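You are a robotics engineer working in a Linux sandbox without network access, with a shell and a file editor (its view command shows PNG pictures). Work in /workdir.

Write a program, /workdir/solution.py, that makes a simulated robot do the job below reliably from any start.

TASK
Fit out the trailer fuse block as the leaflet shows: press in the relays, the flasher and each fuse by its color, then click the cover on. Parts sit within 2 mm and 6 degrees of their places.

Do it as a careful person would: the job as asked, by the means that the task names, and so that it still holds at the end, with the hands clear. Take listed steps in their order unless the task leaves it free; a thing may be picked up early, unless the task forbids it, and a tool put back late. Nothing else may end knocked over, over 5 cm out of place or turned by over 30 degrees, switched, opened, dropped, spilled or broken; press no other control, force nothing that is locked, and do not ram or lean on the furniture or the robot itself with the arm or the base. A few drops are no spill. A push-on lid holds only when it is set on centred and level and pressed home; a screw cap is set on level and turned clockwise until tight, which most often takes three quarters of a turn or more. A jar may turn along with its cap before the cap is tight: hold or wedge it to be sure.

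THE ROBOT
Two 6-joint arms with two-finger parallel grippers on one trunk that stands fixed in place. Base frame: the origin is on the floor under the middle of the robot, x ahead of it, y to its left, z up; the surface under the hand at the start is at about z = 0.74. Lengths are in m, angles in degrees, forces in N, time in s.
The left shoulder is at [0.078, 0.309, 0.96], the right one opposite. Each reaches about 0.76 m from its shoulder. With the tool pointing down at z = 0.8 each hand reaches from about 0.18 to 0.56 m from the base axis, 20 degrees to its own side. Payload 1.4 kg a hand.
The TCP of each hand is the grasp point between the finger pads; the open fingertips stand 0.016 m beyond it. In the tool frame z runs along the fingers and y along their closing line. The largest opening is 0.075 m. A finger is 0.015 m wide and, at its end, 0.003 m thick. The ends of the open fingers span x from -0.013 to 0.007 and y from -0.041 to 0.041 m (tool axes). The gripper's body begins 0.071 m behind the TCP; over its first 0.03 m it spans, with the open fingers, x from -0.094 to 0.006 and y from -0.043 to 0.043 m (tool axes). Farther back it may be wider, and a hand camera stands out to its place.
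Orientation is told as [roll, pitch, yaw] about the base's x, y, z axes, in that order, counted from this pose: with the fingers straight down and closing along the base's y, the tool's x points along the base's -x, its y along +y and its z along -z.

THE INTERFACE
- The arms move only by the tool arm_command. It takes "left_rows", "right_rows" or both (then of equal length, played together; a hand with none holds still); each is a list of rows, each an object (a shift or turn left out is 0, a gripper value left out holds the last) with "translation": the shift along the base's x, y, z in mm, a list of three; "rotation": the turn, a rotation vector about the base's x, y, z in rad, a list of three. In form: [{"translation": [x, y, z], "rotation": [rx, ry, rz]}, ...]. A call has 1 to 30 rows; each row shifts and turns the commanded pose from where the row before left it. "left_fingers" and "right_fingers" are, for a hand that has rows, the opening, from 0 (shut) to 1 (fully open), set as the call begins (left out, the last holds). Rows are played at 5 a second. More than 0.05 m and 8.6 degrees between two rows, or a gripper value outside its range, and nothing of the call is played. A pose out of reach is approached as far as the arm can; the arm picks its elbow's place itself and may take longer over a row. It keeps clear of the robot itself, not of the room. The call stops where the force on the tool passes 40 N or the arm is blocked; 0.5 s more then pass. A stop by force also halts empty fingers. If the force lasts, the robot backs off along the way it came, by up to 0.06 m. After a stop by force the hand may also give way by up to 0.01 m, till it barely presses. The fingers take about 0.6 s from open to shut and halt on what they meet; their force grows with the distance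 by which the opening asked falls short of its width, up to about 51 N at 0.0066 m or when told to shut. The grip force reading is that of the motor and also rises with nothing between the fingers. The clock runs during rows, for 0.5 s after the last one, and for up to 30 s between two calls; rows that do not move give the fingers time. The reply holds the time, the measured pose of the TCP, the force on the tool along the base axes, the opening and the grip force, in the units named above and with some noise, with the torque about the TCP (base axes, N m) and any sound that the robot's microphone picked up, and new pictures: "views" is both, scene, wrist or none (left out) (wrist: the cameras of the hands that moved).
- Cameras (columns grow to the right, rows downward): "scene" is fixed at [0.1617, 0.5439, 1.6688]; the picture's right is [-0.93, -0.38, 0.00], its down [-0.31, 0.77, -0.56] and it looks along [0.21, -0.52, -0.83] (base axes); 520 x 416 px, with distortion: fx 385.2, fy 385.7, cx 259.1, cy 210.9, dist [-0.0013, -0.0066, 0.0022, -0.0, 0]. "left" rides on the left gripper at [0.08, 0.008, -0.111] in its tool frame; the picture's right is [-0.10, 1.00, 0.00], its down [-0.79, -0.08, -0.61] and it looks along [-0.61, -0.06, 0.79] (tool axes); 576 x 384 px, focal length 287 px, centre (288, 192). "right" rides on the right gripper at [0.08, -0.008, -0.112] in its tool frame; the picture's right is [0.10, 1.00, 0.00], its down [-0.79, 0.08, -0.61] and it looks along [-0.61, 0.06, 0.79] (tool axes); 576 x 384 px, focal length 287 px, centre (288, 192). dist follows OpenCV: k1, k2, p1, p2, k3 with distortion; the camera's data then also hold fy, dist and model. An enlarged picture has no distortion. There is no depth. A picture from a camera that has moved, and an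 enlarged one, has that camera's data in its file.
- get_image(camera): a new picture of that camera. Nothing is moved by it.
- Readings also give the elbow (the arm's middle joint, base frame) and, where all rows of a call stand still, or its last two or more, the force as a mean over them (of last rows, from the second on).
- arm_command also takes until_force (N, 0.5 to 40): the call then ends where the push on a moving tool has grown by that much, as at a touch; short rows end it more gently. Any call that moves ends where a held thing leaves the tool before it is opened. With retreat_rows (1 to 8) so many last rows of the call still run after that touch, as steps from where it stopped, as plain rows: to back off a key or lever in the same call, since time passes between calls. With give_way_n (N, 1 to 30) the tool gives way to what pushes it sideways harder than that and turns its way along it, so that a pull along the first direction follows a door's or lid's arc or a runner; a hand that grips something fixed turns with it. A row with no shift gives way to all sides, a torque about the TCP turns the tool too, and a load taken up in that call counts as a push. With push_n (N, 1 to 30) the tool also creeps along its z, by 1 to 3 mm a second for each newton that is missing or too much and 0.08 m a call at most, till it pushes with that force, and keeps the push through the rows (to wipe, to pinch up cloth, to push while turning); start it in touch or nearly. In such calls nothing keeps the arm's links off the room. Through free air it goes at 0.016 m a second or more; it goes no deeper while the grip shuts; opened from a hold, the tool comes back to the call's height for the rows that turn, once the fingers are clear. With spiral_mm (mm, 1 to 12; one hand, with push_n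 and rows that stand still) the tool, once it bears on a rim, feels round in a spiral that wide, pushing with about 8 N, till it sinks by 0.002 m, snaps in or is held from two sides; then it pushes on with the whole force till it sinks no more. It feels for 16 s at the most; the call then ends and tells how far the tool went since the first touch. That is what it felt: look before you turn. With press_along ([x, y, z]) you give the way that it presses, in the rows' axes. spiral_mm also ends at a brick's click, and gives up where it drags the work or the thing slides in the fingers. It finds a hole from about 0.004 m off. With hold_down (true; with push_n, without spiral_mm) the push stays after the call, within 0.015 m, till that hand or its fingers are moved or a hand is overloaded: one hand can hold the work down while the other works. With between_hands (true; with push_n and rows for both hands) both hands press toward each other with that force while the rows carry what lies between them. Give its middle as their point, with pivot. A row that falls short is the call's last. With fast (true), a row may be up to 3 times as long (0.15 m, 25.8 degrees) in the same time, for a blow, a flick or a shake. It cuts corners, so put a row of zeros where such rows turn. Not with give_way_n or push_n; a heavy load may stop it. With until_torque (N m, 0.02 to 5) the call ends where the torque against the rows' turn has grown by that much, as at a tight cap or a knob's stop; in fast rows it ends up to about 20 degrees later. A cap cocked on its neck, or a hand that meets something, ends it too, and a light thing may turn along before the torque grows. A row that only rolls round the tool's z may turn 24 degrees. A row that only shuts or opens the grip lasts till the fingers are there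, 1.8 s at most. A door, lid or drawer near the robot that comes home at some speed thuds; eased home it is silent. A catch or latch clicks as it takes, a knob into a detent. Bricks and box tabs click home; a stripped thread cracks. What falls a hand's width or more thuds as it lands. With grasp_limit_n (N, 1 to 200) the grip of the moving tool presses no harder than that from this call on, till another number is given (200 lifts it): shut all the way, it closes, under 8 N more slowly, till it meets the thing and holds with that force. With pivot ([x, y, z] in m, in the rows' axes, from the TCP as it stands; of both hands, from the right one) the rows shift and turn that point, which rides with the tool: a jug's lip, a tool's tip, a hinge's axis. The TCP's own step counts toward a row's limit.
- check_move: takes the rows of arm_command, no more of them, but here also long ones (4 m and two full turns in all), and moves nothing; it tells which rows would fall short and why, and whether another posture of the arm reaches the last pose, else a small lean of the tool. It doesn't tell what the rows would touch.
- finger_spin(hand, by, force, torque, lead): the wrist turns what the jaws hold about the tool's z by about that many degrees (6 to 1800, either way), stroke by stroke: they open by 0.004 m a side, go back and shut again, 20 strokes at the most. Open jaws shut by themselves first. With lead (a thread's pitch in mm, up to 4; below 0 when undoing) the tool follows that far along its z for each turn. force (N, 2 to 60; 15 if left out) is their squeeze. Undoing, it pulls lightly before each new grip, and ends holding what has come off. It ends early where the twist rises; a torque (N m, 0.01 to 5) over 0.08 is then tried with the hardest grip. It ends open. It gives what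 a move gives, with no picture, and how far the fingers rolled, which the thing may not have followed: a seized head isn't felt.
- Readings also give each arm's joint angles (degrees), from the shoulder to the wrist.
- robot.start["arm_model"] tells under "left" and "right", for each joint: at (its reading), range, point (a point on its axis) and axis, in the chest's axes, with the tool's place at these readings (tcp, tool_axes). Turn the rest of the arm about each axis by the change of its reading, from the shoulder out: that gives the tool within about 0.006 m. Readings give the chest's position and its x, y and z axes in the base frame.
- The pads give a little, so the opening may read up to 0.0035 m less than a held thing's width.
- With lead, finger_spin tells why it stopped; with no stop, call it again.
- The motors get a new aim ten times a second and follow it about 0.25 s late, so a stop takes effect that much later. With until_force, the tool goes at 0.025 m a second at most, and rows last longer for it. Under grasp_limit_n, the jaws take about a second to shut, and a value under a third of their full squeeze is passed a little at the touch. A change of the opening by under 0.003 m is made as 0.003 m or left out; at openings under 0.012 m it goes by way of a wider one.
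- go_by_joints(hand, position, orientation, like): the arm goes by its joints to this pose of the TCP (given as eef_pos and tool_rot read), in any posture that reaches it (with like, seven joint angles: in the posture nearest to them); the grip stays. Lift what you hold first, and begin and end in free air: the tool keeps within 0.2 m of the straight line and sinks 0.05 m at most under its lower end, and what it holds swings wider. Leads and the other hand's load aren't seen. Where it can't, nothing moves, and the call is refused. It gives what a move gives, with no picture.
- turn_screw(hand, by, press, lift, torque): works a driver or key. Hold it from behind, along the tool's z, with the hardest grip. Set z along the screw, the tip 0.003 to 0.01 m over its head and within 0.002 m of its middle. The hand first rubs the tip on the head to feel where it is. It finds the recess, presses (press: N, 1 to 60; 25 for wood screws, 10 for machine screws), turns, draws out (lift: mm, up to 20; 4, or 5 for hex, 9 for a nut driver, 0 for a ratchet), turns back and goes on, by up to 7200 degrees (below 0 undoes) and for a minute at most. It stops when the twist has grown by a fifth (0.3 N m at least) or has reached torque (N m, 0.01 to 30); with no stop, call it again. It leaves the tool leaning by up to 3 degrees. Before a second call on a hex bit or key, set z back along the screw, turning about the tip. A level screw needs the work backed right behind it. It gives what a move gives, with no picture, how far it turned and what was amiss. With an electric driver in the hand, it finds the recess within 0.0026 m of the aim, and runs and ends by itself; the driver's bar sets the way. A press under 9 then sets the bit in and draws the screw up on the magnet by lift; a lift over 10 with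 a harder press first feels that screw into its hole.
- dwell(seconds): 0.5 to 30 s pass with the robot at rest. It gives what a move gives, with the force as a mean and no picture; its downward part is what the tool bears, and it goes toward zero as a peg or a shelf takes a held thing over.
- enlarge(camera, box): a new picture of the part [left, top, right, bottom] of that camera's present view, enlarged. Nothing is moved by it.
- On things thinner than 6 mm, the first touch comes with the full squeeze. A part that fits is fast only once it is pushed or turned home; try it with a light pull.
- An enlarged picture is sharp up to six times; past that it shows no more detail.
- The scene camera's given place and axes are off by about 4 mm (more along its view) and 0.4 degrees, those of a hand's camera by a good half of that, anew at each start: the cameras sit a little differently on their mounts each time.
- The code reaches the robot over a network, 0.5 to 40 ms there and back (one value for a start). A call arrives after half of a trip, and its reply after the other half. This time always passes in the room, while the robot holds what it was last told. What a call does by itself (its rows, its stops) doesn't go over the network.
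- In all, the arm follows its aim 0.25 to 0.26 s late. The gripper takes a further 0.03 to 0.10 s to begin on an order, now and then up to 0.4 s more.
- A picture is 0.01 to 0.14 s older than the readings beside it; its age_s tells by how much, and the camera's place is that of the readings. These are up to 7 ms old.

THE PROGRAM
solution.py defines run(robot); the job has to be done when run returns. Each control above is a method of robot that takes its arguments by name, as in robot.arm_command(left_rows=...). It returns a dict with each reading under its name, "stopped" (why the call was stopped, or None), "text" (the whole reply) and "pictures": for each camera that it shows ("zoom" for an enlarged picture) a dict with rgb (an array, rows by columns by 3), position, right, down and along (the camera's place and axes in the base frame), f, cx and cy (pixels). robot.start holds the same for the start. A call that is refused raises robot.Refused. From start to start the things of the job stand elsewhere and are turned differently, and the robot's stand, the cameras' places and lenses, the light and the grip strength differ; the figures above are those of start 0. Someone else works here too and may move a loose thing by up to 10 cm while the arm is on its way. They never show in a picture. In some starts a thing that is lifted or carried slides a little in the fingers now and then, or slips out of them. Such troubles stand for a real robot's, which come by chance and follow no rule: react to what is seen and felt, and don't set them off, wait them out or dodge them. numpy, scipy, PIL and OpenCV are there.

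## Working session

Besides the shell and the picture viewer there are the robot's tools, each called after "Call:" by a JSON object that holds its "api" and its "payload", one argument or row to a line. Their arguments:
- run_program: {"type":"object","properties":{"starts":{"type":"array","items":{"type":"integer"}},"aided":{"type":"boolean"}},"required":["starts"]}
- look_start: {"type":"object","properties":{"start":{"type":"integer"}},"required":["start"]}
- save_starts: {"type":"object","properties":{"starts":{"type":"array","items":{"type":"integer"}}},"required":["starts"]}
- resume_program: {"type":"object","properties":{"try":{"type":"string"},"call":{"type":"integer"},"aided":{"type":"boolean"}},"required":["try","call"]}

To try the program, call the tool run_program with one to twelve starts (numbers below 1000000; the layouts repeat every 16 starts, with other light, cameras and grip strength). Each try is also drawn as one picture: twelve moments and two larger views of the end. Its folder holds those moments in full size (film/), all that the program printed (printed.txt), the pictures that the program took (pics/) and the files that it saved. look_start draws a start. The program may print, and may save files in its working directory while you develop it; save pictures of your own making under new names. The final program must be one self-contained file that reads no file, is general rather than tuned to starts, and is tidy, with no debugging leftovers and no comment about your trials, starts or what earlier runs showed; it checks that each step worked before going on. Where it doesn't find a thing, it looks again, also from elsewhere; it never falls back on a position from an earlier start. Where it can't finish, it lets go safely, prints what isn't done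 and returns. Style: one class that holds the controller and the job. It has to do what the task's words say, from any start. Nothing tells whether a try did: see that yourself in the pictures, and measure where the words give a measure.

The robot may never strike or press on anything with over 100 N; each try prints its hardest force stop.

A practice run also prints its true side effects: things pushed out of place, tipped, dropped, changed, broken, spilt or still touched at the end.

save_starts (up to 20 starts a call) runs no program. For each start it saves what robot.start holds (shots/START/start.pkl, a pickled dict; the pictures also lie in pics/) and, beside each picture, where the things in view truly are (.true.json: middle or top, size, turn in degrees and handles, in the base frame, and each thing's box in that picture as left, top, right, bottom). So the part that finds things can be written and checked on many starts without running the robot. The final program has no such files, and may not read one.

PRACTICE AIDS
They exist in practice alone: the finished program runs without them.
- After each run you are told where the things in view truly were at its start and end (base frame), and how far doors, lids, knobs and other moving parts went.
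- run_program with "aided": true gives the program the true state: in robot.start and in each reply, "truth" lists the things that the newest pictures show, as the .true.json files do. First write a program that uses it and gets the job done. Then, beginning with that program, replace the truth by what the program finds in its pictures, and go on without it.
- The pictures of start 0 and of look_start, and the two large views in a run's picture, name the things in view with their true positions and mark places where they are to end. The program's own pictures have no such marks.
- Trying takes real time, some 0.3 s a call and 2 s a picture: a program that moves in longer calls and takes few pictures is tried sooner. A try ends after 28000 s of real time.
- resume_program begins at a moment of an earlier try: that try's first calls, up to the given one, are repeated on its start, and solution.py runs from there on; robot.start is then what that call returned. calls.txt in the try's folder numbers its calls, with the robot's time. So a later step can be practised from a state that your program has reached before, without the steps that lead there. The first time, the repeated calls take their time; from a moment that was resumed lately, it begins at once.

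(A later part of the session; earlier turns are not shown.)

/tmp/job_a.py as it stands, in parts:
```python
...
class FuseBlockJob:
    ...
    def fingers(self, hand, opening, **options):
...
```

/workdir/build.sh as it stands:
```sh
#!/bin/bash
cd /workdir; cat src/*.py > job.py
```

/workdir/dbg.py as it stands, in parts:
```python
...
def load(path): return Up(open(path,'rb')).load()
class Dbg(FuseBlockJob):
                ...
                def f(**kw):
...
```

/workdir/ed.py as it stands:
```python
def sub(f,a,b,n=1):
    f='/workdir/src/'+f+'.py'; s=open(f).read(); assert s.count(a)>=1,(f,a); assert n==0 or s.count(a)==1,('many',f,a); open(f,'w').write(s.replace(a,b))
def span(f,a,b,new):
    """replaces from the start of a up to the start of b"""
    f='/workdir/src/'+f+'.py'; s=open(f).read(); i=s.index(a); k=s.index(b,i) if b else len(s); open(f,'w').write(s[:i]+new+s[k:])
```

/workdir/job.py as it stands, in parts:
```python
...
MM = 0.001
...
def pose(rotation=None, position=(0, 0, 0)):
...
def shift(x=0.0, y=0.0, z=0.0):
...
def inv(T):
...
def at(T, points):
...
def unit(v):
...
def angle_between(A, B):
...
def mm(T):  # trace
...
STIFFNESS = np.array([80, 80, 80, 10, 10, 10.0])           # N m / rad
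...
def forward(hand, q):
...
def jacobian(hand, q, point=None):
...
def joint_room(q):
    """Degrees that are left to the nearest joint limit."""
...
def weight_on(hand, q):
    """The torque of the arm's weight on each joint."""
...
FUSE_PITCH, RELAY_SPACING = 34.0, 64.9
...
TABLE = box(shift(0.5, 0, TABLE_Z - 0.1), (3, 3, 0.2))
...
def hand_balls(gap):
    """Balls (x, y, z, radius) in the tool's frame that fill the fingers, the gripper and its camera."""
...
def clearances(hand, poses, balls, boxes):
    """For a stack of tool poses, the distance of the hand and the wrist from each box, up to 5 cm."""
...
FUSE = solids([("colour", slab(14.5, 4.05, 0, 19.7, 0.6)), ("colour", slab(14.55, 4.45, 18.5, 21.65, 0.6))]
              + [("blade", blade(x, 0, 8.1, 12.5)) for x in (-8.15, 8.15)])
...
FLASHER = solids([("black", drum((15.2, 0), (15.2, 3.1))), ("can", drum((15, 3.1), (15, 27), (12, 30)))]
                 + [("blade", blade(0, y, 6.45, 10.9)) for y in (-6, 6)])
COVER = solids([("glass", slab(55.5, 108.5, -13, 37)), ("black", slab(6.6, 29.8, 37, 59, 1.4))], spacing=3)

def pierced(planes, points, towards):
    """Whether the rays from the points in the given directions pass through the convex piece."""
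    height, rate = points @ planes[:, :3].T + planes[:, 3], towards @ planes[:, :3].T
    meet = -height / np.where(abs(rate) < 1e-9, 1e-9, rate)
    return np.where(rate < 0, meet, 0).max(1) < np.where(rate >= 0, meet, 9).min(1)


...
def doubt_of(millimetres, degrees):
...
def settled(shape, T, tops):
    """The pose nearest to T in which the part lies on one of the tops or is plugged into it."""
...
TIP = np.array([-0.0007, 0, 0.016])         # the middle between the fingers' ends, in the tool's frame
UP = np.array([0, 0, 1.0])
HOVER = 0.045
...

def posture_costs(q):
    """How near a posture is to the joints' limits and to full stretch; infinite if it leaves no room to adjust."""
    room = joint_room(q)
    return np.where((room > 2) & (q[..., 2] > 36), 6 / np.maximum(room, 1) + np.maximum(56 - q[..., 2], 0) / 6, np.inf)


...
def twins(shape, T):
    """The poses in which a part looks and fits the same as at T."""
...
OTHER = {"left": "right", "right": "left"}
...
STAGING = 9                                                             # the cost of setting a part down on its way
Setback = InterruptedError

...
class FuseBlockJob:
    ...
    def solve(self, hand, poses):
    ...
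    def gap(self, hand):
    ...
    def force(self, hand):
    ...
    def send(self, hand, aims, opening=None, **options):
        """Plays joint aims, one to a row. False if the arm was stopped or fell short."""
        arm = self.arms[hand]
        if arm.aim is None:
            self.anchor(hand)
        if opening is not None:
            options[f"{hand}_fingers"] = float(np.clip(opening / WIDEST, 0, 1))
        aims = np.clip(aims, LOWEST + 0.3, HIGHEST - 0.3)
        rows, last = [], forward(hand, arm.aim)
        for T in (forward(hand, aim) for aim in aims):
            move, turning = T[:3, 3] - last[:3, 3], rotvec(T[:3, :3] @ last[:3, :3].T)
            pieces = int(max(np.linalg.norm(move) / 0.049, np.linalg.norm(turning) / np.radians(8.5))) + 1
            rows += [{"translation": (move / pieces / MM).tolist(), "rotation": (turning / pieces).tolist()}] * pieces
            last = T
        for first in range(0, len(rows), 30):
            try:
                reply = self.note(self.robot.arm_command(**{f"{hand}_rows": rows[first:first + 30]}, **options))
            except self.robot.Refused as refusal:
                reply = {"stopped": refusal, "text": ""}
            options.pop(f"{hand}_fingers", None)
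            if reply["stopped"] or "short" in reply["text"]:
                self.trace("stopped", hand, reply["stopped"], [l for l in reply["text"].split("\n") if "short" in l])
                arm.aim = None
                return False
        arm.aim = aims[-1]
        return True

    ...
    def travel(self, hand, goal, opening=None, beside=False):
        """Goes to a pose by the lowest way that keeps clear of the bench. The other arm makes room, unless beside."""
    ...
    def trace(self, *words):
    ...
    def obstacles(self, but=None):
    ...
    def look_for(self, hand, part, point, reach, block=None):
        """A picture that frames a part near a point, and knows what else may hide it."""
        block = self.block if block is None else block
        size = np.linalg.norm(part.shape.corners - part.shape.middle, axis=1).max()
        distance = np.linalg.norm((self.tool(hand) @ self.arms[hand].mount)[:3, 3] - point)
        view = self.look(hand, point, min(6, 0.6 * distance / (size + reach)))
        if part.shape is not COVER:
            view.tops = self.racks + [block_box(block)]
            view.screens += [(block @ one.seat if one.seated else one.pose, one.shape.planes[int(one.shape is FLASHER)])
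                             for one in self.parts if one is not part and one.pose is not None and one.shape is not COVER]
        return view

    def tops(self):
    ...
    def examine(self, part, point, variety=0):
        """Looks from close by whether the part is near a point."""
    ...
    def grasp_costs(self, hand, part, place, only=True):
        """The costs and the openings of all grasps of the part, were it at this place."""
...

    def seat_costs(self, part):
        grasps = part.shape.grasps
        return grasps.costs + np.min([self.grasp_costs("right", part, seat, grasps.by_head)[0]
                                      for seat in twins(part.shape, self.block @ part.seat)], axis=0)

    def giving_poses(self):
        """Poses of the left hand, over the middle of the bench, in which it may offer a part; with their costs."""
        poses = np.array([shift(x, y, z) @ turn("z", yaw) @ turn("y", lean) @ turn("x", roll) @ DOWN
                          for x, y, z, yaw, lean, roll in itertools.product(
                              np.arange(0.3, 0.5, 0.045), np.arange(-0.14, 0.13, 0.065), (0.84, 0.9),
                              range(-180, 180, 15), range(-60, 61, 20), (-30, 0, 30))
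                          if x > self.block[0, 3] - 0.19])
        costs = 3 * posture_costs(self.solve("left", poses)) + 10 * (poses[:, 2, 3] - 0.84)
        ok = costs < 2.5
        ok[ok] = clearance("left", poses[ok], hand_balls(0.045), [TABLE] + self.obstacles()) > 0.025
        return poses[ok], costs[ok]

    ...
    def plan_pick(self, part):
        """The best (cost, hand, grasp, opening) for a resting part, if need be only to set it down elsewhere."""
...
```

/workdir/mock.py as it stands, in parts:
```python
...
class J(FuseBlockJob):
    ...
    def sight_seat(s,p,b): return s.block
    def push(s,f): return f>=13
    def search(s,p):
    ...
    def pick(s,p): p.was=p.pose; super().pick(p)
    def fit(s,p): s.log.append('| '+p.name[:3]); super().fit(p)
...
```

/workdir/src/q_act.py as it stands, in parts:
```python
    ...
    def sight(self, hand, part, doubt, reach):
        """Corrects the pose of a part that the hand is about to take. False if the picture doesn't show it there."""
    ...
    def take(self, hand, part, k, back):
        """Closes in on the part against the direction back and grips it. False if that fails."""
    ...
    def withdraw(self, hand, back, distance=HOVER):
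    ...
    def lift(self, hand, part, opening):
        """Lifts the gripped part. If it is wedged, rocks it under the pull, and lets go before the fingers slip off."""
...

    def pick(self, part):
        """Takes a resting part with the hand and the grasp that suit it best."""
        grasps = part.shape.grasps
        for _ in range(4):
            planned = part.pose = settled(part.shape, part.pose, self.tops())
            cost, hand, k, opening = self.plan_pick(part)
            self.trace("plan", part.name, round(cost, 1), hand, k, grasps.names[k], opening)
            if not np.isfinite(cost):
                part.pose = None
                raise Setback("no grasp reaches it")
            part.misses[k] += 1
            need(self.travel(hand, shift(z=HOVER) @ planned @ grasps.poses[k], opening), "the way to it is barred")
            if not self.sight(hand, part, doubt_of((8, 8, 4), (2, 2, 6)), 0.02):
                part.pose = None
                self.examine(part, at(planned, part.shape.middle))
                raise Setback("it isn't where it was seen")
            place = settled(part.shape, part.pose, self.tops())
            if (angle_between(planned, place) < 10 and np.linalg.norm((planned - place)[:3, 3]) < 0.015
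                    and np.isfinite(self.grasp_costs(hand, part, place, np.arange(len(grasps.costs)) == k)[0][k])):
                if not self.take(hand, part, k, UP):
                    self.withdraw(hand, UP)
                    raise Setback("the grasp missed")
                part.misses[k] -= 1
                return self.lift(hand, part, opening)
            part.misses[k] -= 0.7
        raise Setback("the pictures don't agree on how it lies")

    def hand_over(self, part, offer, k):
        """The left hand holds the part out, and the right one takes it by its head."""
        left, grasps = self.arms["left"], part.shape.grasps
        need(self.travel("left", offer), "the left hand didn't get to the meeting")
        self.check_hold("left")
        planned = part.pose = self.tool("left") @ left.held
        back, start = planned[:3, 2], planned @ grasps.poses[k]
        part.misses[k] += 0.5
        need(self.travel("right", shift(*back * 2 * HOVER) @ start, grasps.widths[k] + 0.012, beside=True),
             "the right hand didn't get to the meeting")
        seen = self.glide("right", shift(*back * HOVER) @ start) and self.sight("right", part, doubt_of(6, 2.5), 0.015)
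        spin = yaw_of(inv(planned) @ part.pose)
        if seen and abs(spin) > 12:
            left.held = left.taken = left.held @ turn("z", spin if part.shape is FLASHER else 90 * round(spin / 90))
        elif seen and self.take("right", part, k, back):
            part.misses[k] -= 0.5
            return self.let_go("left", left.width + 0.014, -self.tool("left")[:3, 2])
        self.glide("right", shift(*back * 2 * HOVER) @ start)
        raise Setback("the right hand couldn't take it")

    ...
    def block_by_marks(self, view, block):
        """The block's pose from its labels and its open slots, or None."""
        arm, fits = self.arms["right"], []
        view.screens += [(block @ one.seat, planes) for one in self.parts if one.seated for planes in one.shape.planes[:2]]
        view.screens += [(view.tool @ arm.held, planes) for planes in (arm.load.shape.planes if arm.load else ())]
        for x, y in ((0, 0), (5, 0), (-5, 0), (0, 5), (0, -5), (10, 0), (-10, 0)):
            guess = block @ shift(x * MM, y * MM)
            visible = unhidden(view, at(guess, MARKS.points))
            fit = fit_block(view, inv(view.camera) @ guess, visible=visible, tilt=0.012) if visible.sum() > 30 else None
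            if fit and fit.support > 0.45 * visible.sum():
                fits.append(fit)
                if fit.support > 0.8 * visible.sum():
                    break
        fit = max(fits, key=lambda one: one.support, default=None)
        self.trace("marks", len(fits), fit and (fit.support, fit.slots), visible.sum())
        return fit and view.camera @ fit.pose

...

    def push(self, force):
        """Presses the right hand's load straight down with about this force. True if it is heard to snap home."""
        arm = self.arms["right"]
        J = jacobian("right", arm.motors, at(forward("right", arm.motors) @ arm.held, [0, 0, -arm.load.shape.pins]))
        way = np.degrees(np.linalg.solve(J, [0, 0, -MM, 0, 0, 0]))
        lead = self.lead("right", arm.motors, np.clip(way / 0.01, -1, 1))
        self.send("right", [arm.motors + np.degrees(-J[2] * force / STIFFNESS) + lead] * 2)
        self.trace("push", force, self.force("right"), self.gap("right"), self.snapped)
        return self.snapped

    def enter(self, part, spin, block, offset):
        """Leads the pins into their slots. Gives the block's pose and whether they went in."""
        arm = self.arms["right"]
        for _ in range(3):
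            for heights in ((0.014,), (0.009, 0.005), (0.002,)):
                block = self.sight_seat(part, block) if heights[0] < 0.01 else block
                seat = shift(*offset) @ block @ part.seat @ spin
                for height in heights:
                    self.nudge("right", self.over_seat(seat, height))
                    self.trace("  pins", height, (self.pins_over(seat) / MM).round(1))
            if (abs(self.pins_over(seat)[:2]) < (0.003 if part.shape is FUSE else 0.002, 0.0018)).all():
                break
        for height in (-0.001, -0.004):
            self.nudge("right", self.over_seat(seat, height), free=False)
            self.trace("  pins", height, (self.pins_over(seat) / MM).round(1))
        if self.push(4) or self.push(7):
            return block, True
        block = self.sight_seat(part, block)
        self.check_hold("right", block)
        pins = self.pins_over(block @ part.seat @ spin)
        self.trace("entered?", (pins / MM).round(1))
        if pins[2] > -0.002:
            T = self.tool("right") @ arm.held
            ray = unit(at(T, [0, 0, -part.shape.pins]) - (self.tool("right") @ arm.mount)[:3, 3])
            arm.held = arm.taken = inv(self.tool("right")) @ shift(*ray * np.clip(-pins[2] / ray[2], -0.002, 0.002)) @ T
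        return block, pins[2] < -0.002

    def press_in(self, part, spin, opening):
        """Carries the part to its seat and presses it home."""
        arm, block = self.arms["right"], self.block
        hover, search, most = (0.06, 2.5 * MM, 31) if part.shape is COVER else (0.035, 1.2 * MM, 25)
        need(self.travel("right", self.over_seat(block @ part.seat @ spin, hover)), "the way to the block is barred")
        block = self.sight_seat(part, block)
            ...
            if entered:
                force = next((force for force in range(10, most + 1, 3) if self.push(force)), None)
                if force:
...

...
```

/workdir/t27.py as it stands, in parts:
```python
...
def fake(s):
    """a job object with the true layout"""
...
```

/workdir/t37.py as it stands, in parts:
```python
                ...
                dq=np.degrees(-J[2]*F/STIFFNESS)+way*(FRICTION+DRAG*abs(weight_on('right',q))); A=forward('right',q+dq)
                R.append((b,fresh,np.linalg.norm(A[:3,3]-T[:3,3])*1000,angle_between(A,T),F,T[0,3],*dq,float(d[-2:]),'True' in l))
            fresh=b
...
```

View /workdir/v/a.png

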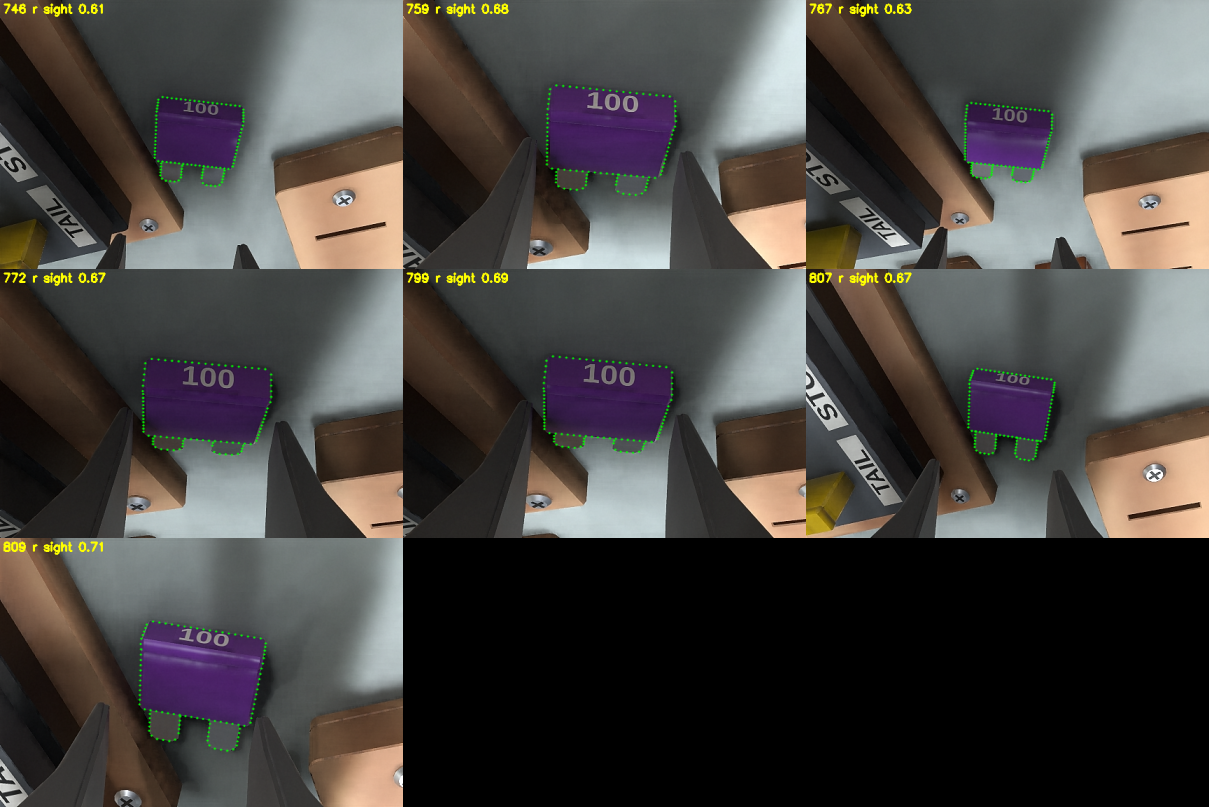

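```bash
cd /workdir; awk '{n=substr($1,2)+0} (n>=522 && n<=531)||(n>=543&&n<=552)||(n>=440&&n<=453)' runs/023_start66/trace.txt | grep nudge | sed -E 's/  +/ /g' | cut -c1-200; python3 - <<'EOF'
from dbg import *
V=load('runs/023_start66/views.pkl')
for v in V:
    if v.call in(443,521,542): print(v.call,v.motors.round(1),weight_on(v.hand,v.motors).round(2))
for r in(66,69,70,79):
    S=load(f'runs/023_start{r}/state_end.pkl'); print(r,S['play'].round(2),*[(h[0],a.friction.round(2).tolist()) for h,a in S['arms'].items()],sep='\n  ')
EOF
```

```text
#440 t457.9 nudge left [ 0.59 -0.03 0.36 -0.58 0.92 1.4 ] left [0.48 0.11 0.52 0.04 0.48 1.32] lag [ 1.24 0.34 1.9 -0.86 1.09 2.01]
#441 t458.6 nudge left [ 0.48 0.6 0.96 -0.89 0.48 1.32] left [ 0.29 -0.16 0.33 -0.01 0.12 0.71] lag [ 1.26 0.93 1.95 -0.92 0.95 1.99]
#442 t459.3 nudge left [ 0.29 -0.16 0.33 -0.01 0.12 0.71] left [ 0.2 -0.05 0.27 0.12 -0.18 0.52] lag [ 1.3 -1.84 2.04 -0.78 0.7 2.13]
#444 t460.2 nudge left [ 0.22 -0.78 0.36 0.69 -0.13 0.55] left [ 0.07 -0.67 0.24 0.24 0.46 0.17] lag [ 1.26 -2.48 2.12 1.57 -0.51 2. ]
#445 t460.9 nudge left [ 0.07 -0.17 0.67 -0.69 0.46 0.17] left [-0.03 -0.09 0.25 -0.56 0.41 0.03] lag [ 1.2 -2.2 2.24 -1.46 1.27 1.93]
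#446 t461.7 nudge left [-0.03 -0.09 0.25 -0.56 0.41 0.03] left [-0.06 -0.07 0.18 -0.1 0.06 -0.06] lag [ 1.17 -2.22 2.28 -1.25 1.02 1.84]
#448 t462.5 nudge left [ 0.19 -1.03 0.6 0.42 0.07 0.23] left [-0.06 -0.78 -1.09 0.43 -0.18 0.13] lag [ 1.15 -2.97 1.09 1.85 0.83 2.03]
#449 t463.3 nudge left [-0.06 -0.28 -0.67 -0.5 -0.18 0.13] left [-0.08 -0.46 0.2 0.35 0.23 -0.14] lag [ 1.13 -2.98 -1.11 -0.82 -0.51 1.76]
#451 t464.1 nudge left [-0.03 0.36 -0.28 0.12 0.33 0.67] left [-0.12 -0.18 1.11 -0.27 0.07 0.17] lag [ 1.04 0.83 -0.11 1.35 0.96 2.01]
#452 t465.1 nudge left [-0.12 -0.18 1.11 -0.27 0.07 0.17] left [ 0.42 -0.07 0.34 0.07 0.16 -0.35] lag [-0.07 -2.81 2.03 -0.97 1.15 1.49]
#453 t465.9 nudge left [ 0.42 -0.07 0.34 0.07 0.16 -0.35] left [-0.04 0.24 -0.28 -0.77 -0.14 0.97] lag [ 1.15 -2.51 1.41 0.84 0.78 0.04]
#522 t534.8 nudge left [ 0.07 -1.12 1.38 -1.26 -0.51 -0.63] left [ 0.07 -0.97 1.41 -1.1 -0.19 0.06] lag [-0. -3.71 3.74 -2.04 -0.8 -0.43]
#523 t535.6 nudge left [ 0.07 -0.53 1.93 -2.06 -0.19 0.06] left [-0.27 -0.54 2.07 -1.37 0.16 0.5 ] lag [ 0.93 -3.28 4.4 -2.89 -0.55 0.01]
#524 t536.3 nudge left [-0.27 -0.54 2.07 -1.37 0.16 0.5 ] left [-0.04 -0.61 2.14 -0.62 -0.11 -0.06] lag [-0.26 -3.35 4.47 -2.76 0.83 1.78]
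#526 t537.1 nudge left [-0.06 -0.39 2.77 -1.33 -0.09 -0.04] left [ 0.22 -0.21 2.37 -0.47 0.04 -0.39] lag [ 0.02 -2.95 4.71 -2.62 -0.58 1.43]
#527 t537.9 nudge left [ 0.22 -0.21 2.37 -0.47 0.04 -0.39] left [-0.2 0.04 1.89 0.34 0.12 0.19] lag [ 0.87 -2.7 4.23 -1.81 -0.48 -0.27]
#528 t538.6 nudge left [-0.2 0.43 2.22 -0.37 0.12 0.19] left [-0.03 -1.21 2.16 0.12 0.03 -0.21] lag [-0.27 -0.38 4.49 -1.9 0.91 1.6 ]
#529 t539.3 nudge left [-0.03 -1.21 2.16 0.12 0.03 -0.21] left [ 0.06 -1.34 2.5 -1.02 0.08 0.05] lag [-0.18 -4.07 4.83 0.34 0.96 -0.33]
#530 t540.1 nudge left [ 0.06 -1.34 2.5 -1.02 0.08 0.05] left [ 0.34 -1.27 2.41 -1.04 -0.19 0.52] lag [ 0.1 -3.99 4.74 -3.03 0.73 0.14]
#531 t540.8 nudge left [-0. -0.47 -0.44 0.92 0. -0. ] left [-0. -2.36 7.25 -2.58 0.02 0.09] lag [ 0.1 -5.08 6.06 -1. 0.74 0.23]
#543 t553.8 nudge left [-0.13 -0.52 1.14 -0.62 -0.95 -0.69] left [ 0.08 -0.44 0.93 0.71 -0.05 0.12] lag [-0.16 -3.06 3.25 -1.37 -0.66 -0.26]
#544 t554.5 nudge left [ 0.08 0.18 1.24 -0.21 -0.05 0.12] left [-0.08 -1.09 1.06 0.51 0.27 -0.21] lag [ 0.91 -0.36 3.38 -1.28 -0.34 1.6 ]
#545 t555.4 nudge left [-0.08 -1.09 1.06 0.51 0.27 -0.21] left [ 0.15 -1.45 0.9 -1.1 -0.05 0.21] lag [-0.05 -4.1 3.21 0.48 0.85 -0.11]
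#547 t556.2 nudge left [ 0.13 -0.85 0.54 -0.97 -0.05 0.4 ] left [ 0.01 -0.86 0.54 -0.2 0.03 0.22] lag [ 0.96 -3.5 2.85 -1.72 0.93 1.94]
#548 t556.9 nudge left [ 0.01 -0.41 0.72 -0.82 0.03 0.22] left [-0.17 -0.41 0.77 -0.08 -0.04 -0.31] lag [ 0.78 -3.05 3.08 -1.69 0.86 1.5 ]
#549 t557.6 nudge left [-0.17 -0.41 0.77 -0.08 -0.04 -0.31] left [-0.06 -0.41 0.72 0.57 -0.17 0.12] lag [-0.19 -3.06 3.03 -1.05 0.73 -0.11]
#550 t558.5 nudge left [-0.06 -0.41 0.72 0.57 -0.17 0.12] left [ 0.13 -0.39 0.7 -0.89 0.16 -0.12] lag [ 0. -3.04 3.01 0.19 -0.46 1.69]
#552 t560.4 nudge left [ 0. -0.62 -0.29 0.9 0. 0. ] left [-0. -0.82 3.27 -0.64 -0.02 0.08] lag [ 0.08 -3.46 2.1 0.46 0.06 0.2 ]
443 [ 43.   64.9  53.5  45.5  93.8 -14.5] [ 0.   12.47  5.08  0.41 -0.04 -0.  ]
521 [-3.6 68.2 46.2 63.2 94.3 19.8] [ 0.   12.38  4.8   0.06 -0.04  0.  ]
542 [-2.  54.4 73.1 39.2 97.9 20.2] [ 0.   11.39  4.76  0.34 -0.08  0.  ]
66
  [0.14 0.   0.   0.11 0.07 0.09]
  ('l', [[-0.09, 1.5, -0.25, 0.69, 0.59, 0.07], [1.06, -0.5, 1.75, 0.99, 0.8, 1.69]])
  ('r', [[0.27, 1.5, 0.56, 1.45, 0.9, 0.93], [0.51, -0.12, 0.09, 0.82, 1.2, 0.96]])
69
  [0.16 0.   0.   0.1  0.07 0.08]
  ('l', [[0.51, 0.42, -0.0, 0.8, 0.77, 1.05], [0.63, 0.07, 0.3, 0.81, 0.91, 1.0]])
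  ('r', [[0.8, 0.44, 0.71, 0.88, 0.76, 0.92], [0.3, 0.39, 0.26, 0.8, 0.7, 0.56]])
70
  [0.14 0.   0.   0.1  0.07 0.07]
  ('l', [[0.38, 0.39, 1.02, 1.07, 0.87, 0.65], [0.6, 0.63, 0.22, 0.96, 0.92, 0.88]])
  ('r', [[0.23, 1.06, 1.34, 0.81, 0.64, 0.57], [0.85, 0.01, -0.02, 0.95, 0.96, 0.79]])
79
  [0.17 0.   0.   0.15 0.12 0.1 ]
  ('l', [[0.57, 0.99, 0.19, 0.99, 0.97, 0.93], [0.49, -0.17, 1.12, 0.71, 0.82, 0.81]])
  ('r', [[0.61, 1.5, 0.45, 2.1, 0.89, 0.12], [0.48, -0.5, 0.88, 0.1, 0.79, 1.86]])
```

```bash
cd /workdir; cat > t40.py <<'EOF'
import re,sys,glob,numpy as np
for d in sorted(glob.glob('runs/'+sys.argv[1]+'*')):
  for hand in('left','right'):
    rows=[]; stops=[]
    for l in open(d+'/trace.txt'):
        if 'stopped '+hand in l: stops.append(int(l.split()[0][1:]))
        if 'nudge '+hand in l:
            a=[np.array(x.split(),float) for x in re.findall(r'\[([^\]]*)\]',l)]; rows.append((int(l.split()[0][1:]),*a))
    print(d[5:],hand,'stops',stops[:12])
    for j,f in((0,.5),(5,.8),(4,.85)):
        out=[]
        for lo in range(100,1200,70):
            x=[lag[j]-np.sign(w[j])*f for n,w,left,lag in rows if lo<=n<lo+70 and (w[j]-left[j])*np.sign(w[j])>.12]
            out.append('%5.1f'%np.median(x) if len(x)>1 else '    .')
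        print('  J%d'%(j+1),*out,sep='')
EOF
python3 t40.py 023
```

```text
023_start66 left stops []
  J1    .    .    .    .  0.8  0.6  0.4  0.9  0.7  0.8  0.6    .    .    .    .    .
  J6    . -0.1    .    .  1.2  0.9  0.7    .  1.0  0.8  0.8    .    .    .    .    .
  J5 -0.0 -0.3    .    .  0.2  0.0  0.2 -0.0  0.2  0.2  0.3    .    .    .    .    .
023_start66 right stops [160, 162, 286, 346, 348, 350, 397, 399, 401]
  J1 -0.0 -0.1 -0.1 -0.0  0.1  0.1  0.1 -0.1  0.0 -0.1 -0.0  0.1    .    .    .    .
  J6 -0.0 -0.2 -0.1  0.1 -0.2 -0.0  0.1 -0.0 -0.1 -0.0  0.0  0.0    .    .    .    .
  J5  0.2 -0.1 -0.1 -0.2 -0.1  0.2  0.2  0.2  0.1  0.3  0.2  0.2    .    .    .    .
023_start69 left stops []
  J1  0.1  0.1    .  0.0  0.0 -0.1    .    .    .    .    .    .    .    .    .    .
  J6  0.0  0.1    .  0.0  0.0 -0.3    .    .    .    .    .    .    .    .    .    .
  J5  0.1  0.0    . -0.0  0.1  0.0    .    .    .    .    .    .    .    .    .    .
023_start69 right stops [546, 549, 552, 555, 558, 561, 564, 567, 570, 573, 576, 579]
  J1 -0.1 -0.1 -0.1 -0.2 -0.2 -0.2 -0.2    .    .    .    .    .    .    .    .    .
  J6 -0.0  0.2  0.1 -0.1 -0.1 -0.2 -0.1 -0.1    .    .    .    .    .    .    .    .
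  J5 -0.1 -0.4 -0.2 -0.1  0.1  0.2 -0.0  0.1    .    .    .    .    .    .    .    .
023_start70 left stops []
  J1  0.1    .    .  0.0  0.0  0.1  0.1  0.0  0.1    .    .    .    .    .    .    .
  J6  0.0    .    .    . -0.0  0.1  0.1  0.0  0.1    .    .    .    .    .    .    .
  J5 -0.2    .    .    . -0.1 -0.1 -0.1  0.0 -0.0    .    .    .    .    .    .    .
023_start70 right stops []
  J1 -0.0  0.1  0.0  0.1  0.1  0.2  0.1  0.2  0.2  0.4    .    .    .    .    .    .
  J6 -0.3  0.2 -0.1 -0.1 -0.1  0.0  0.0  0.1  0.0  0.0    .    .    .    .    .    .
  J5 -0.1  0.2 -0.0  0.2    . -0.0  0.1  0.3  0.1  0.2    .    .    .    .    .    .
023_start79 left stops [377]
  J1 -0.1    .    .    .  0.0 -0.0    . -0.0 -0.1    . -0.2    . -0.1    .    .    .
  J6 -0.0    .    .    . -0.3 -0.0    .    . -0.2    . -0.1    . -0.1    .    .    .
  J5 -0.1    .    .  1.2 -0.2  0.2    . -0.1 -0.1    .  0.0    . -0.1    .    .    .
023_start79 right stops [159, 161, 203, 205, 207, 334, 1170]
  J1  0.1 -0.0 -0.0    .  0.0  0.0  0.2 -0.1  0.0 -0.1 -0.2  0.1  0.2  0.1 -0.1 -0.0
  J6 -0.1 -0.1 -0.1 -0.2  1.5  0.8  1.0  1.2  0.8  0.8  0.8  2.0  1.9  1.1  1.0  0.9
  J5 -0.1  0.1  0.0  0.1  0.1 -0.2  0.5 -0.1  0.5 -0.9 -0.7  0.4  0.6 -0.2 -0.3 -0.1
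```

```bash
cd /workdir; cat > t41.py <<'EOF'
from dbg import *
import glob,re
R=[]
for d in sorted(sum((glob.glob('runs/'+a+'*') for a in sys.argv[1:]),[])):
    V=load(d+'/views.pkl'); L=open(d+'/trace.txt').read().split('\n'); name=None
    for i,l in enumerate(L):
        w=l.split()
        if len(w)>3 and w[2]=='plan': name=w[3]
        if len(w)>3 and w[2]=='entered?':
            n=int(w[0][1:]); z=float(re.findall(r'-?\d+\.?\d*',l.split('?')[1])[2])
            if z>-2: continue
            v=[v for v in V if v.call<=n][-1]; tip=at(v.tool,TIP); f=getattr(v,'fit',None)
            key={'left':'relay','right':'relay','flasher':'flasher','cover':'cover'}.get(name,'maxi')
            t=min((t for t in v.truth if key in t['name']),key=lambda t:np.linalg.norm(np.array(t['centre'])-tip),default=None)
            if t and f: 
                u=np.degrees(f.pose[:2,2]); R.append((t['tilt'],np.hypot(*u)))
                if t['tilt']>2 or np.hypot(*u)>2.5: print(d[5:],name,t['tilt'],u.round(1),round(f.rating,2))
R=np.array(R); print(len(R),np.corrcoef(R.T)[0,1],(R[:,1]-R[:,0]).std())
EOF
python3 t41.py 022 023
```

```text
022_start65 orange 5 [0.3 0. ] 0.61
022_start65 orange 4 [-0.2 -0.5] 0.62
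022_start65 orange 3 [-1.  -0.6] 0.63
023_start66 left 3 [ 3.2 -0.9] 0.52
023_start70 red 4 [0.8 0.4] 0.6
023_start70 red 4 [1.  0.5] 0.63
023_start70 blue 3 [-0.8  0.6] 0.62
023_start79 green 3 [2.  0.5] 0.6
61 0.2691220414743899 1.0530947998147424
```

```bash
cd /workdir; python3 - <<'EOF'
from ed import *
sub('m_core','''                arm.aim = None
                return False
''','''                arm.aim = self.arms[OTHER[hand]].aim = None
                return False
''')
sub('m_core','''"""Plays joint aims, one to a row. False if the arm was stopped or fell short."""''','''"""Plays joint aims, one to a row. False if the arm was stopped or fell short; both arms then lose their aims."""''')
span('q_act','    def push(self, force):','    def enter(','''    def push(self, force, wiggle=0.0):
        """Presses the right hand's load straight down with about this force. True if it is heard to snap home.

        A wiggle turns it by so many degrees in the way in which it most easily sits askew in the fingers."""
        arm, tool = self.arms["right"], forward("right", self.arms["right"].motors)
        J = jacobian("right", arm.motors, at(tool @ arm.held, [0, 0, -arm.load.shape.pins]))
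        turning = np.linalg.solve(J, np.r_[0, 0, 0, wiggle * (UP if arm.load.shape is FLASHER else tool[:3, 1])])
        way = np.degrees(np.linalg.solve(J, [0, 0, -MM, 0, 0, 0])) + turning
        lead = self.lead("right", arm.motors, np.clip(way / 0.01, -1, 1))
        self.send("right", [arm.motors + np.degrees(-J[2] * force / STIFFNESS) + turning + lead] * 2)
        self.trace("push", force, wiggle, self.force("right"), self.gap("right"), self.snapped)
        return self.snapped

''')
sub('q_act','''        hover, search, most = (0.06, 2.5 * MM, 31) if part.shape is COVER else (0.035, 1.2 * MM, 25)
''','''        hover, search, pushes = (0.06, 2.5 * MM, COVER_PUSHES) if part.shape is COVER else (0.035, 1.2 * MM, PUSHES)
''')
sub('q_act','''next((force for force in range(10, most + 1, 3) if self.push(force)), None)''','''next((force for force, wiggle in pushes if self.push(force, wiggle)), None)''')
sub('m_core','''Setback = ''','''PUSHES = ((10, 0), (13, 0), (16, 0), (19, 0), (19, 4), (19, -8), (22, 11), (22, -14), (25, 7))      # N, degrees
COVER_PUSHES = [(force, 0) for force in range(10, 32, 3)]
Setback = ''')
sub('q_act','''            if fit and fit.support > 0.45 * visible.sum():
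''','''            if (fit and fit.support > 0.45 * visible.sum()
                    and abs((inv(self.block) @ view.camera @ fit.pose)[1, 3]) < FUSE_PITCH * MM / 2):
''')
span('p_plan','    def seat_costs(self, part):','    def giving_poses(','''    def seat_costs(self, part):
        """What each grasp costs at the seat, where the camera has to see the pins and their slots."""
        grasps, costs = part.shape.grasps, []
        for seat in twins(part.shape, self.block @ part.seat):
            pins = np.tile(at(seat, [0, 0, 0.006]), (len(grasps.costs), 1))
            ways = unit((seat @ grasps.poses @ self.arms["right"].mount)[:, :3, 3] - pins)
            hidden = sum(pierced(body_of(one.shape) @ inv(one.pose), pins, ways) for one in self.parts if one.seated)
            costs.append(self.grasp_costs("right", part, seat, grasps.by_head)[0]
                         + (6 * hidden + 12 * np.maximum(0.3 - ways[:, 2], 0)) * (part.shape is not COVER))
        return grasps.costs + np.min(costs, axis=0)

''')
sub('o_search','one.shape.planes[int(one.shape is FLASHER)])','body_of(one.shape))')
sub('d_parts','''def pierced(''','''def body_of(shape):
    """The planes of a part's largest piece."""
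    return shape.planes[int(shape is FLASHER)]


def pierced(''')
span('q_act','    def pick(self, part):','    def hand_over(','''    def pick(self, part):
        """Takes a resting part with the hand and the grasp that suit it best. What fails is shunned from then on."""
        grasps = part.shape.grasps
        for _ in range(4):
            planned = part.pose = settled(part.shape, part.pose, self.tops())
            cost, hand, k, opening = self.plan_pick(part)
            self.trace("plan", part.name, round(cost, 1), hand, k, grasps.names[k], opening)
            if not np.isfinite(cost):
                part.pose = None
                raise Setback("no grasp reaches it")
            if not self.travel(hand, shift(z=HOVER) @ planned @ grasps.poses[k], opening):
                part.misses += likeness(grasps, k)
                raise Setback("the way to it is barred")
            if not self.sight(hand, part, doubt_of((8, 8, 4), (2, 2, 6)), 0.02):
                part.misses, part.pose = part.misses + 0.5 * likeness(grasps, k), None
                self.examine(part, at(planned, part.shape.middle))
                raise Setback("it isn't where it was seen")
            place = settled(part.shape, part.pose, self.tops())
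            if (angle_between(planned, place) < 10 and np.linalg.norm((planned - place)[:3, 3]) < 0.015
                    and np.isfinite(self.grasp_costs(hand, part, place, np.arange(len(grasps.costs)) == k)[0][k])):
                if self.take(hand, part, k, UP):
                    return self.lift(hand, part, opening)
                part.misses += likeness(grasps, k)
                self.withdraw(hand, UP)
                raise Setback("the grasp missed")
            part.misses[k] += 0.3
        raise Setback("the pictures don't agree on how it lies")

''')
sub('g_grasp','''def posture_costs(''','''def likeness(grasps, k):
    """How much each grasp is like the one numbered k, from 0 to 1."""
    return np.exp(-((grasps.poses - grasps.poses[k])[:, :3, :3] ** 2).sum((1, 2)) / 0.35)


def posture_costs(''')
EOF
sed -i 's/def push(s,f): return f>=13/def push(s,f,w=0): return f>=13/' mock.py
sed -i "s/'True' in l))/'True' in l))/" t37.py
./build.sh; export OMP_NUM_THREADS=1; (python3 mock.py 0 0 1 2 3 4 5 6 7 > v/m1.txt &  python3 mock.py 0 8 9 10 11 12 13 14 15 > v/m2.txt; wait); cat v/m1.txt v/m2.txt | cut -c1-420
```

```text
0 | lef p6l m2 | rig p1r | fla p9l m2 | red p0r | gre p4l m2 | yel p12r s6 p6l m2 | pur p4l m2 | blu p6l m2 | ora p0r | cov p1r ['All parts are pressed in and the cover is on.'] sim 423 real 35
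1 | lef p6l m2 | rig p4l m2 | fla p6l m1 | red p11l minf s4 p4l m2 | gre p4l m2 | yel p0r | pur p6l m2 | blu p9l m2 | ora p6l m2 | cov p1r ['All parts are pressed in and the cover is on.'] sim 462 real 45
2 | lef p8l m3 | rig p6l minf s1 p0r | fla p4l m1 | red p6l m2 | gre p7l m4 | yel p16l m2 | pur p4l m2 | blu p6l m2 | ora p4l m2 | cov p2r ['All parts are pressed in and the cover is on.'] sim 477 real 32
3 | lef p4l m2 | rig p4l m1 | fla p6l m2 | red p6l m2 | gre p5l m2 | yel p5l m2 | pur p0r | blu p8l m2 | ora p7l m2 | cov p1r ['All parts are pressed in and the cover is on.'] sim 453 real 43
4 | lef p4l m2 | rig p4l m2 | fla p4l m1 | red p4l m2 | gre p6l m2 | yel p5l m2 | pur p6l m2 | blu p4l m2 | ora p6l m2 | cov p1r ['All parts are pressed in and the cover is on.'] sim 477 real 52
5 | lef p4l m2 | rig p10l m4 | fla p4l m1 | red p10l minf s4 p4l m2 | gre p4l m2 | yel p5l m2 | pur p6l m2 | blu p4l m2 | ora p0r | cov p1r ['All parts are pressed in and the cover is on.'] sim 459 real 45
6 | lef p4l m2 | rig p0r | fla p5l m2 | red p5l m2 | gre p4l m2 | yel p11r s4 p4l m2 | pur p5l m2 | blu p4l m2 | ora p6l m2 | cov p1r ['All parts are pressed in and the cover is on.'] sim 478 real 58
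7 | lef p4l m2 | rig p14l m4 | fla p4l m1 | red p11l minf s4 p4l m2 | gre p4l m2 | yel p6l m2 | pur p6l m2 | blu p6l m2 | ora p4l m2 | cov p1r ['All parts are pressed in and the cover is on.'] sim 492 real 46
8 | lef p6l m2 | rig p0r | fla p6l m2 | red p0r | gre p10l minf s4 p4l m2 | yel p5l m2 | pur p4l m2 | blu p4l m2 | ora p5l m2 | cov p1r ['All parts are pressed in and the cover is on.'] sim 436 real 53
9 | lef p3r | rig p1r | fla p9r s4 p4l m2 | red p11r s4 p4l m2 | gre p5l m2 | yel p0r | pur p4l m2 | blu p7l m2 | ora p8l m2 | cov p2r ['All parts are pressed in and the cover is on.'] sim 448 real 24
10 | lef p6l m2 | rig p7l m2 | fla p5l m1 | red p4l m2 | gre p6l m2 | yel p11r s5 p5l m2 | pur p6l m2 | blu p4l m2 | ora p8l m2 | cov p1r ['All parts are pressed in and the cover is on.'] sim 504 real 43
11 | lef p6l m2 | rig p1r | fla p4l m2 | red p7l m2 | gre p4l m2 | yel p4l m2 | pur p10l minf s4 p4l m2 | blu p4l m2 | ora p6l m2 | cov p1r ['All parts are pressed in and the cover is on.'] sim 476 real 48
12 | lef p4l m2 | rig p19l minf s4 p4l m2 | fla p6l m2 | red p2r | gre p13l minf s4 p4l m2 | yel p5l m2 | pur pinfr !no grasp reaches it pinfr !no grasp reaches it pinfr !no grasp reaches it ['Not fitted: purple fuse, blue fuse, orange fuse, cover.'] sim 319 real 55
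13 | lef p6l m2 | rig p8l m2 | fla p6l m3 | red p4l m2 | gre p6l m2 | yel p9l m2 | pur p4l m2 | blu p5l m2 | ora p0r | cov p1r ['All parts are pressed in and the cover is on.'] sim 464 real 38
14 | lef p4l m2 | rig p6l m2 | fla p9r s4 p4l m2 | red p2r | gre p5l m2 | yel p4l m2 | pur p6l m2 | blu p5l m2 | ora p2r | cov p1r ['All parts are pressed in and the cover is on.'] sim 438 real 63
15 | lef p9l m4 | rig p2r | fla p8l m1 | red p4l m2 | gre p8l m2 | yel p8l m2 | pur p10l m2 | blu p4l m2 | ora p20r s4 p4l m2 | cov p10r s2 p2r ['All parts are pressed in and the cover is on.'] sim 508 real 23
```

```bash
cd /workdir; cat t27.py | head -50; python3 - <<'EOF'
import t27
from job import *
np.set_printoptions(precision=3,suppress=True,linewidth=200)
f=t27.fake(12)
print(mm(f.block),[ (mm(r.pose)) for r in f.racks],mm(f.leaflet))
for p in f.parts: print(p.name,[mm(a) for a in p.all][:2])
EOF
ls shots/12 shots/12/pics
```

```text
from tr import *
import time,sys
def fake(s):
    """a job object with the true layout"""
    d=[d for d in sorted(glob.glob('runs/01[47]_*')) if int(d.split('start')[1])%16==s]
    th=truth_of(s); rob=SimpleNamespace(start=pickle.load(open(f'shots/{s}/start.pkl','rb')))
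    j=FuseBlockJob(rob)
    k={0:3,1:1,2:3,3:0,4:1,5:2,6:1,7:1,8:1,9:4,10:1,11:1,12:0,13:2,14:0,15:4}
    B=BL[s]; j.block=shift(*B,.777); j.leaflet=j.block@shift(.14,.24,-.037)
    j.racks=[box(j.block@shift(x,y,-.028),sz) for (x,y),sz in zip(((-.135,.24),(-.015,.266)),RACK_SIZES)]
    for t in th:
        if 'leaf' in t['name']: continue
        sh=SH.get(t['name'],COVER); p=[p for p in j.parts if p.shape is sh and p.pose is None][0]
        p.all=[shift(*t['centre'][:2],.74)@turn('z',t['yaw']+90)] if sh is COVER else truth_poses(t)
        p.pose=p.all[0]
    return j
BL={8:(.446,-.18),10:(.496,-.18),13:(.496,-.13),11:(.496,-.18)}
for d in glob.glob('runs/01[457]_*/state_end.pkl'):
    S=pickle.load(open(d,'rb')); 
    if S.get('block') is not None: BL[int(d.split('start')[1].split('/')[0])%16]=(round((S['block'][0,3]-.396)/.05)*.05+.396,round((S['block'][1,3]+.08)/.05)*.05-.08)
if __name__=='__main__':

  for s in map(int,sys.argv[1:]):
    j=fake(s); o=[]; t0=time.time()
    for p in j.parts:
        r=[]
        for T in p.all[:2] if p.shape is not RELAY else p.all:
            p.pose=T; c=j.plan_pick(p); r.append('%.0f%s'%(c[0],c[1][0]))
        o.append(p.name[:2]+':'+','.join(r)); p.pose=j.block@p.seat; p.seated=True
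    print(s,*o,'%.0fs'%(time.time()-t0),flush=True)
[396.0, -130.0, 777.0, 0.0, 0.0, 0.0] [[261.0, 110.0, 749.0, 0.0, 0.0, 0.0], [381.0, 136.0, 749.0, 0.0, 0.0, 0.0]] [536.0, 110.0, 740.0, 0.0, 0.0, 0.0]
left relay [[329.9, 297.8, 754.0, 87.8, -23.5, -23.5], [322.1, 284.2, 754.0, -87.8, 23.5, -23.5]]
right relay [[350.7, 181.9, 759.8, 49.6, -111.4, -88.6], [339.3, 192.1, 759.8, -49.6, 111.4, -88.6]]
flasher [[308.3, -17.5, 755.2, 4.4, 126.4, 124.2], [309.7, 1.5, 755.2, -4.4, -126.4, 124.2]]
red fuse [[265.0, 91.0, 758.4, 0.0, 0.0, 0.0]]
green fuse [[198.6, 243.4, 743.8, 5.3, 122.5, 126.8], [199.4, 252.6, 743.8, -5.3, -122.5, 126.8]]
yellow fuse [[216.6, -56.2, 743.8, 81.4, -39.7, -41.1], [209.4, -61.8, 743.8, -81.4, 39.7, -41.1]]
purple fuse [[193.6, 171.3, 743.8, 33.2, -105.2, -108.9], [188.4, 178.7, 743.8, -33.2, 105.2, -108.9]]
blue fuse [[264.2, 317.4, 743.8, 48.7, 91.6, 94.8], [271.8, 322.6, 743.8, -48.7, -91.6, 94.8]]
orange fuse [[192.3, 61.6, 743.8, 80.6, 42.0, 43.4], [199.7, 56.4, 743.8, -80.6, -42.0, 43.4]]
cover [[437.0, -429.0, 740.0, 0.0, 0.0, -6.0]]
shots/12:
pics
start.pkl

shots/12/pics:
000_left.json
000_left.png
000_left.true.json
000_right.json
000_right.png
000_right.true.json
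000_scene.json
000_scene.png
000_scene.true.json
```

```bash
cd /workdir; cat > t42.py <<'EOF'
import t27
from job import *
np.set_printoptions(precision=3,suppress=True,linewidth=200)
j=t27.fake(12); p=[p for p in j.parts if 'purple' in p.name][0]; g=FUSE.grasps
for q in j.parts[:6]: q.pose=j.block@q.seat; q.seated=True
for T in p.all[:2]:
    p.pose=T; print('head dir',T[:3,2], j.plan_pick(p))
    idx=np.flatnonzero((T@g.poses)[:,2,2]<-.45); P=T@g.poses[idx]
    q=j.solve('left',P); q2=j.solve('left',shift(z=HOVER)@P)
    for i,k in enumerate(idx):
        if g.names[k][0]%180 and min(joint_room(q[i]),joint_room(q2[i]))>-15:
            c=clearances('left',P[i:i+1],hand_balls(g.widths[k]+.009),[TABLE]+j.obstacles(p))[0]; c2=clearances('left',shift(z=HOVER)@P[i:i+1],hand_balls(g.widths[k]+.009),j.obstacles(p))[0]
            print(g.names[k],q[i].round(),round(joint_room(q[i])),round(joint_room(q2[i])),c.argmin(),(c.min()*1000).round(),(c2.min()*1000).round())
EOF
python3 t42.py
```

```text
head dir [-0.573  0.819  0.035] (np.float64(inf), 'right', np.int64(0), np.float64(0.0179))
[ 90. -55.   0.   8.   0.] [ 37.  -5. 180. -27.  80. -15.] -5 1 3 -53.0 -53.0
[ 90. -45.   0.   8.   0.] [ 31.  27. 190. -77.  74. -18.] -15 -7 3 -80.0 -80.0
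[  90. -135.    2.    7.    0.] [49. 59. 99. 69. 94. -4.] 19 14 0 -21.0 0.0
[  90. -135.    4.    7.   -8.] [45. 60. 98. 70. 90. -7.] 18 12 0 -22.0 2.0
[  90. -135.    4.    7.    8.] [ 53.  59. 100.  68.  99.  -1.] 20 14 0 -22.0 -1.0
[  90. -125.    1.    7.    0.] [ 49.  50. 109.  58.  94.  -5.] 30 23 8 -15.0 -0.0
[  90. -125.    4.    7.   -8.] [ 44.  50. 108.  60.  89.  -9.] 28 21 8 -15.0 1.0
[  90. -125.    4.    7.    8.] [ 53.  49. 110.  58.  99.  -1.] 30 23 8 -16.0 -1.0
[  90. -110.   -1.    7.    0.] [ 48.  36. 125.  42.  93.  -7.] 46 37 8 -1.0 -1.0
[  90. -110.    2.    7.   -8.] [ 43.  36. 123.  44.  87. -11.] 44 35 8 -2.0 0.0
[  90. -110.    2.    7.    8.] [ 53.  35. 125.  41.  99.  -2.] 47 37 1 -8.0 -7.0
[  90. -100.   -2.    7.    0.] [ 47.  26. 135.  31.  92.  -8.] 40 42 1 -5.0 -5.0
[  90. -100.    1.    7.   -8.] [ 42.  27. 133.  33.  85. -13.] 42 44 1 -1.0 -0.0
[  90. -100.    1.    7.    8.] [ 53.  26. 136.  30.  98.  -2.] 39 42 1 -17.0 -14.0
[ 90. -90.  -3.   7.   0.] [ 46.  18. 145.  19.  90.  -9.] 30 33 1 -16.0 -13.0
[ 90. -90.   0.   7.  -8.] [ 40.  18. 143.  22.  83. -15.] 32 35 1 -15.0 -3.0
[ 90. -90.   0.   7.   8.] [ 52.  17. 146.  19.  98.  -3.] 29 32 1 -26.0 -19.0
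[ 90. -80.  -2.   7.   0.] [ 45.   9. 155.   8.  89. -10.] 20 24 1 -32.0 -21.0
[ 90. -80.   1.   7.  -8.] [ 37.  10. 153.  12.  80. -18.] 22 26 1 -30.0 -10.0
[ 90. -80.   1.   7.   8.] [ 52.   8. 156.   8.  98.  -3.] 19 23 3 -36.0 -36.0
[ 90. -70.  -1.   7.   0.] [ 42.   1. 165.  -4.  86. -12.] 10 15 1 -51.0 -32.0
[ 90. -70.   2.   7.  -8.] [ 34.   2. 162.   1.  76. -20.] 13 17 1 -50.0 -16.0
[ 90. -70.   2.   7.   8.] [ 51.  -0. 166.  -4.  97.  -3.] 9 14 1 -50.0 -47.0
[ 90. -62.   0.   7.   0.] [ 40.  -4. 173. -14.  84. -13.] 2 7 1 -64.0 -39.0
[ 90. -62.   3.   7.  -8.] [ 31.  -2. 170.  -8.  72. -23.] 5 11 1 -66.0 -23.0
[ 90. -62.   3.   7.   8.] [ 51.  -5. 174. -15.  96.  -4.] 1 7 1 -66.0 -54.0
[270.  30.   0.   8.   0.] [-41.  89. 174. -75.  32.  80.] 1 -9 3 -79.0 -85.0
head dir [ 0.573 -0.819  0.035] (np.float64(13.643726733934207), 'left', np.int64(95), np.float64(0.0381))
[90. 30.  0.  8.  0.] [49. 71. 85. 81. 95. -3.] 7 3 0 -43.0 -16.0
[90. 40.  0.  8.  0.] [49. 61. 96. 71. 94. -4.] 17 12 0 -25.0 2.0
[90. 48.  0.  8.  0.] [ 49.  54. 104.  62.  94.  -5.] 26 19 8 -16.0 3.0
[90. 55.  0.  8.  0.] [ 49.  47. 112.  55.  93.  -5.] 33 26 8 -14.0 3.0
[90. 62. -0.  7.  0.] [ 48.  40. 119.  47.  93.  -6.] 41 33 8 -4.0 2.0
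[90. 62. -3.  7. -8.] [ 43.  40. 118.  49.  87. -10.] 39 31 8 -4.0 3.0
[90. 62. -3.  7.  8.] [ 53.  39. 120.  47.  99.  -2.] 41 33 1 -2.0 -1.0
[90. 75.  1.  7.  0.] [ 47.  28. 133.  33.  92.  -8.] 42 44 1 -1.0 -1.0
[90. 75. -2.  7. -8.] [ 42.  29. 131.  35.  85. -13.] 44 43 1 1.0 3.0
[90. 75. -2.  7.  8.] [ 53.  27. 133.  32.  98.  -2.] 42 44 1 -13.0 -11.0
[90. 90.  3.  7.  0.] [ 46.  15. 148.  15.  90.  -9.] 27 30 1 -22.0 -13.0
[90. 90. -0.  7. -8.] [ 39.  16. 146.  18.  82. -16.] 29 32 1 -21.0 -4.0
[90. 90. -0.  7.  8.] [ 52.  14. 149.  15.  98.  -3.] 26 30 1 -27.0 -23.0
[ 90. 105.   1.   7.   0.] [ 43.   3. 163.  -3.  87. -11.] 12 16 1 -50.0 -28.0
[ 90. 105.  -2.   7.  -8.] [ 35.   4. 160.   2.  77. -20.] 15 19 1 -48.0 -13.0
[ 90. 105.  -2.   7.   8.] [ 52.   2. 164.  -3.  97.  -3.] 11 16 1 -48.0 -43.0
[ 90. 115.   0.   7.   0.] [ 40.  -3. 173. -16.  83. -13.] 2 7 1 -61.0 -37.0
[ 90. 115.  -3.   7.  -8.] [ 31.  -1. 170. -10.  72. -22.] 5 10 1 -63.0 -25.0
[ 90. 115.  -3.   7.   8.] [ 51.  -4. 174. -17.  96.  -4.] 1 7 1 -63.0 -53.0
[ 90. 125.  -1.   7.   0.] [ 36.  -0. 183. -38.  79. -15.] -8 -2 3 -60.0 -60.0
[ 90. 125.  -4.   7.  -8.] [ 25.  -2. 179. -26.  65. -26.] -4 2 1 -46.0 -50.0
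[ 90. 125.  -4.   7.   8.] [ 49.  -2. 184. -40.  95.  -4.] -9 -2 3 -63.0 -63.0
[ 90. 135.  -4.   7.  -8.] [ 17.  17. 186. -59.  56. -31.] -11 -6 3 -62.0 -62.0
[ 270. -135.    4.    7.    8.] [-18.  70. 181. -78.  43. 106.] -6 -11 1 -81.0 -62.0
[ 270. -125.    4.    7.    8.] [ -4.  54. 185. -73.  54. 123.] -10 -10 1 -63.0 -61.0
```

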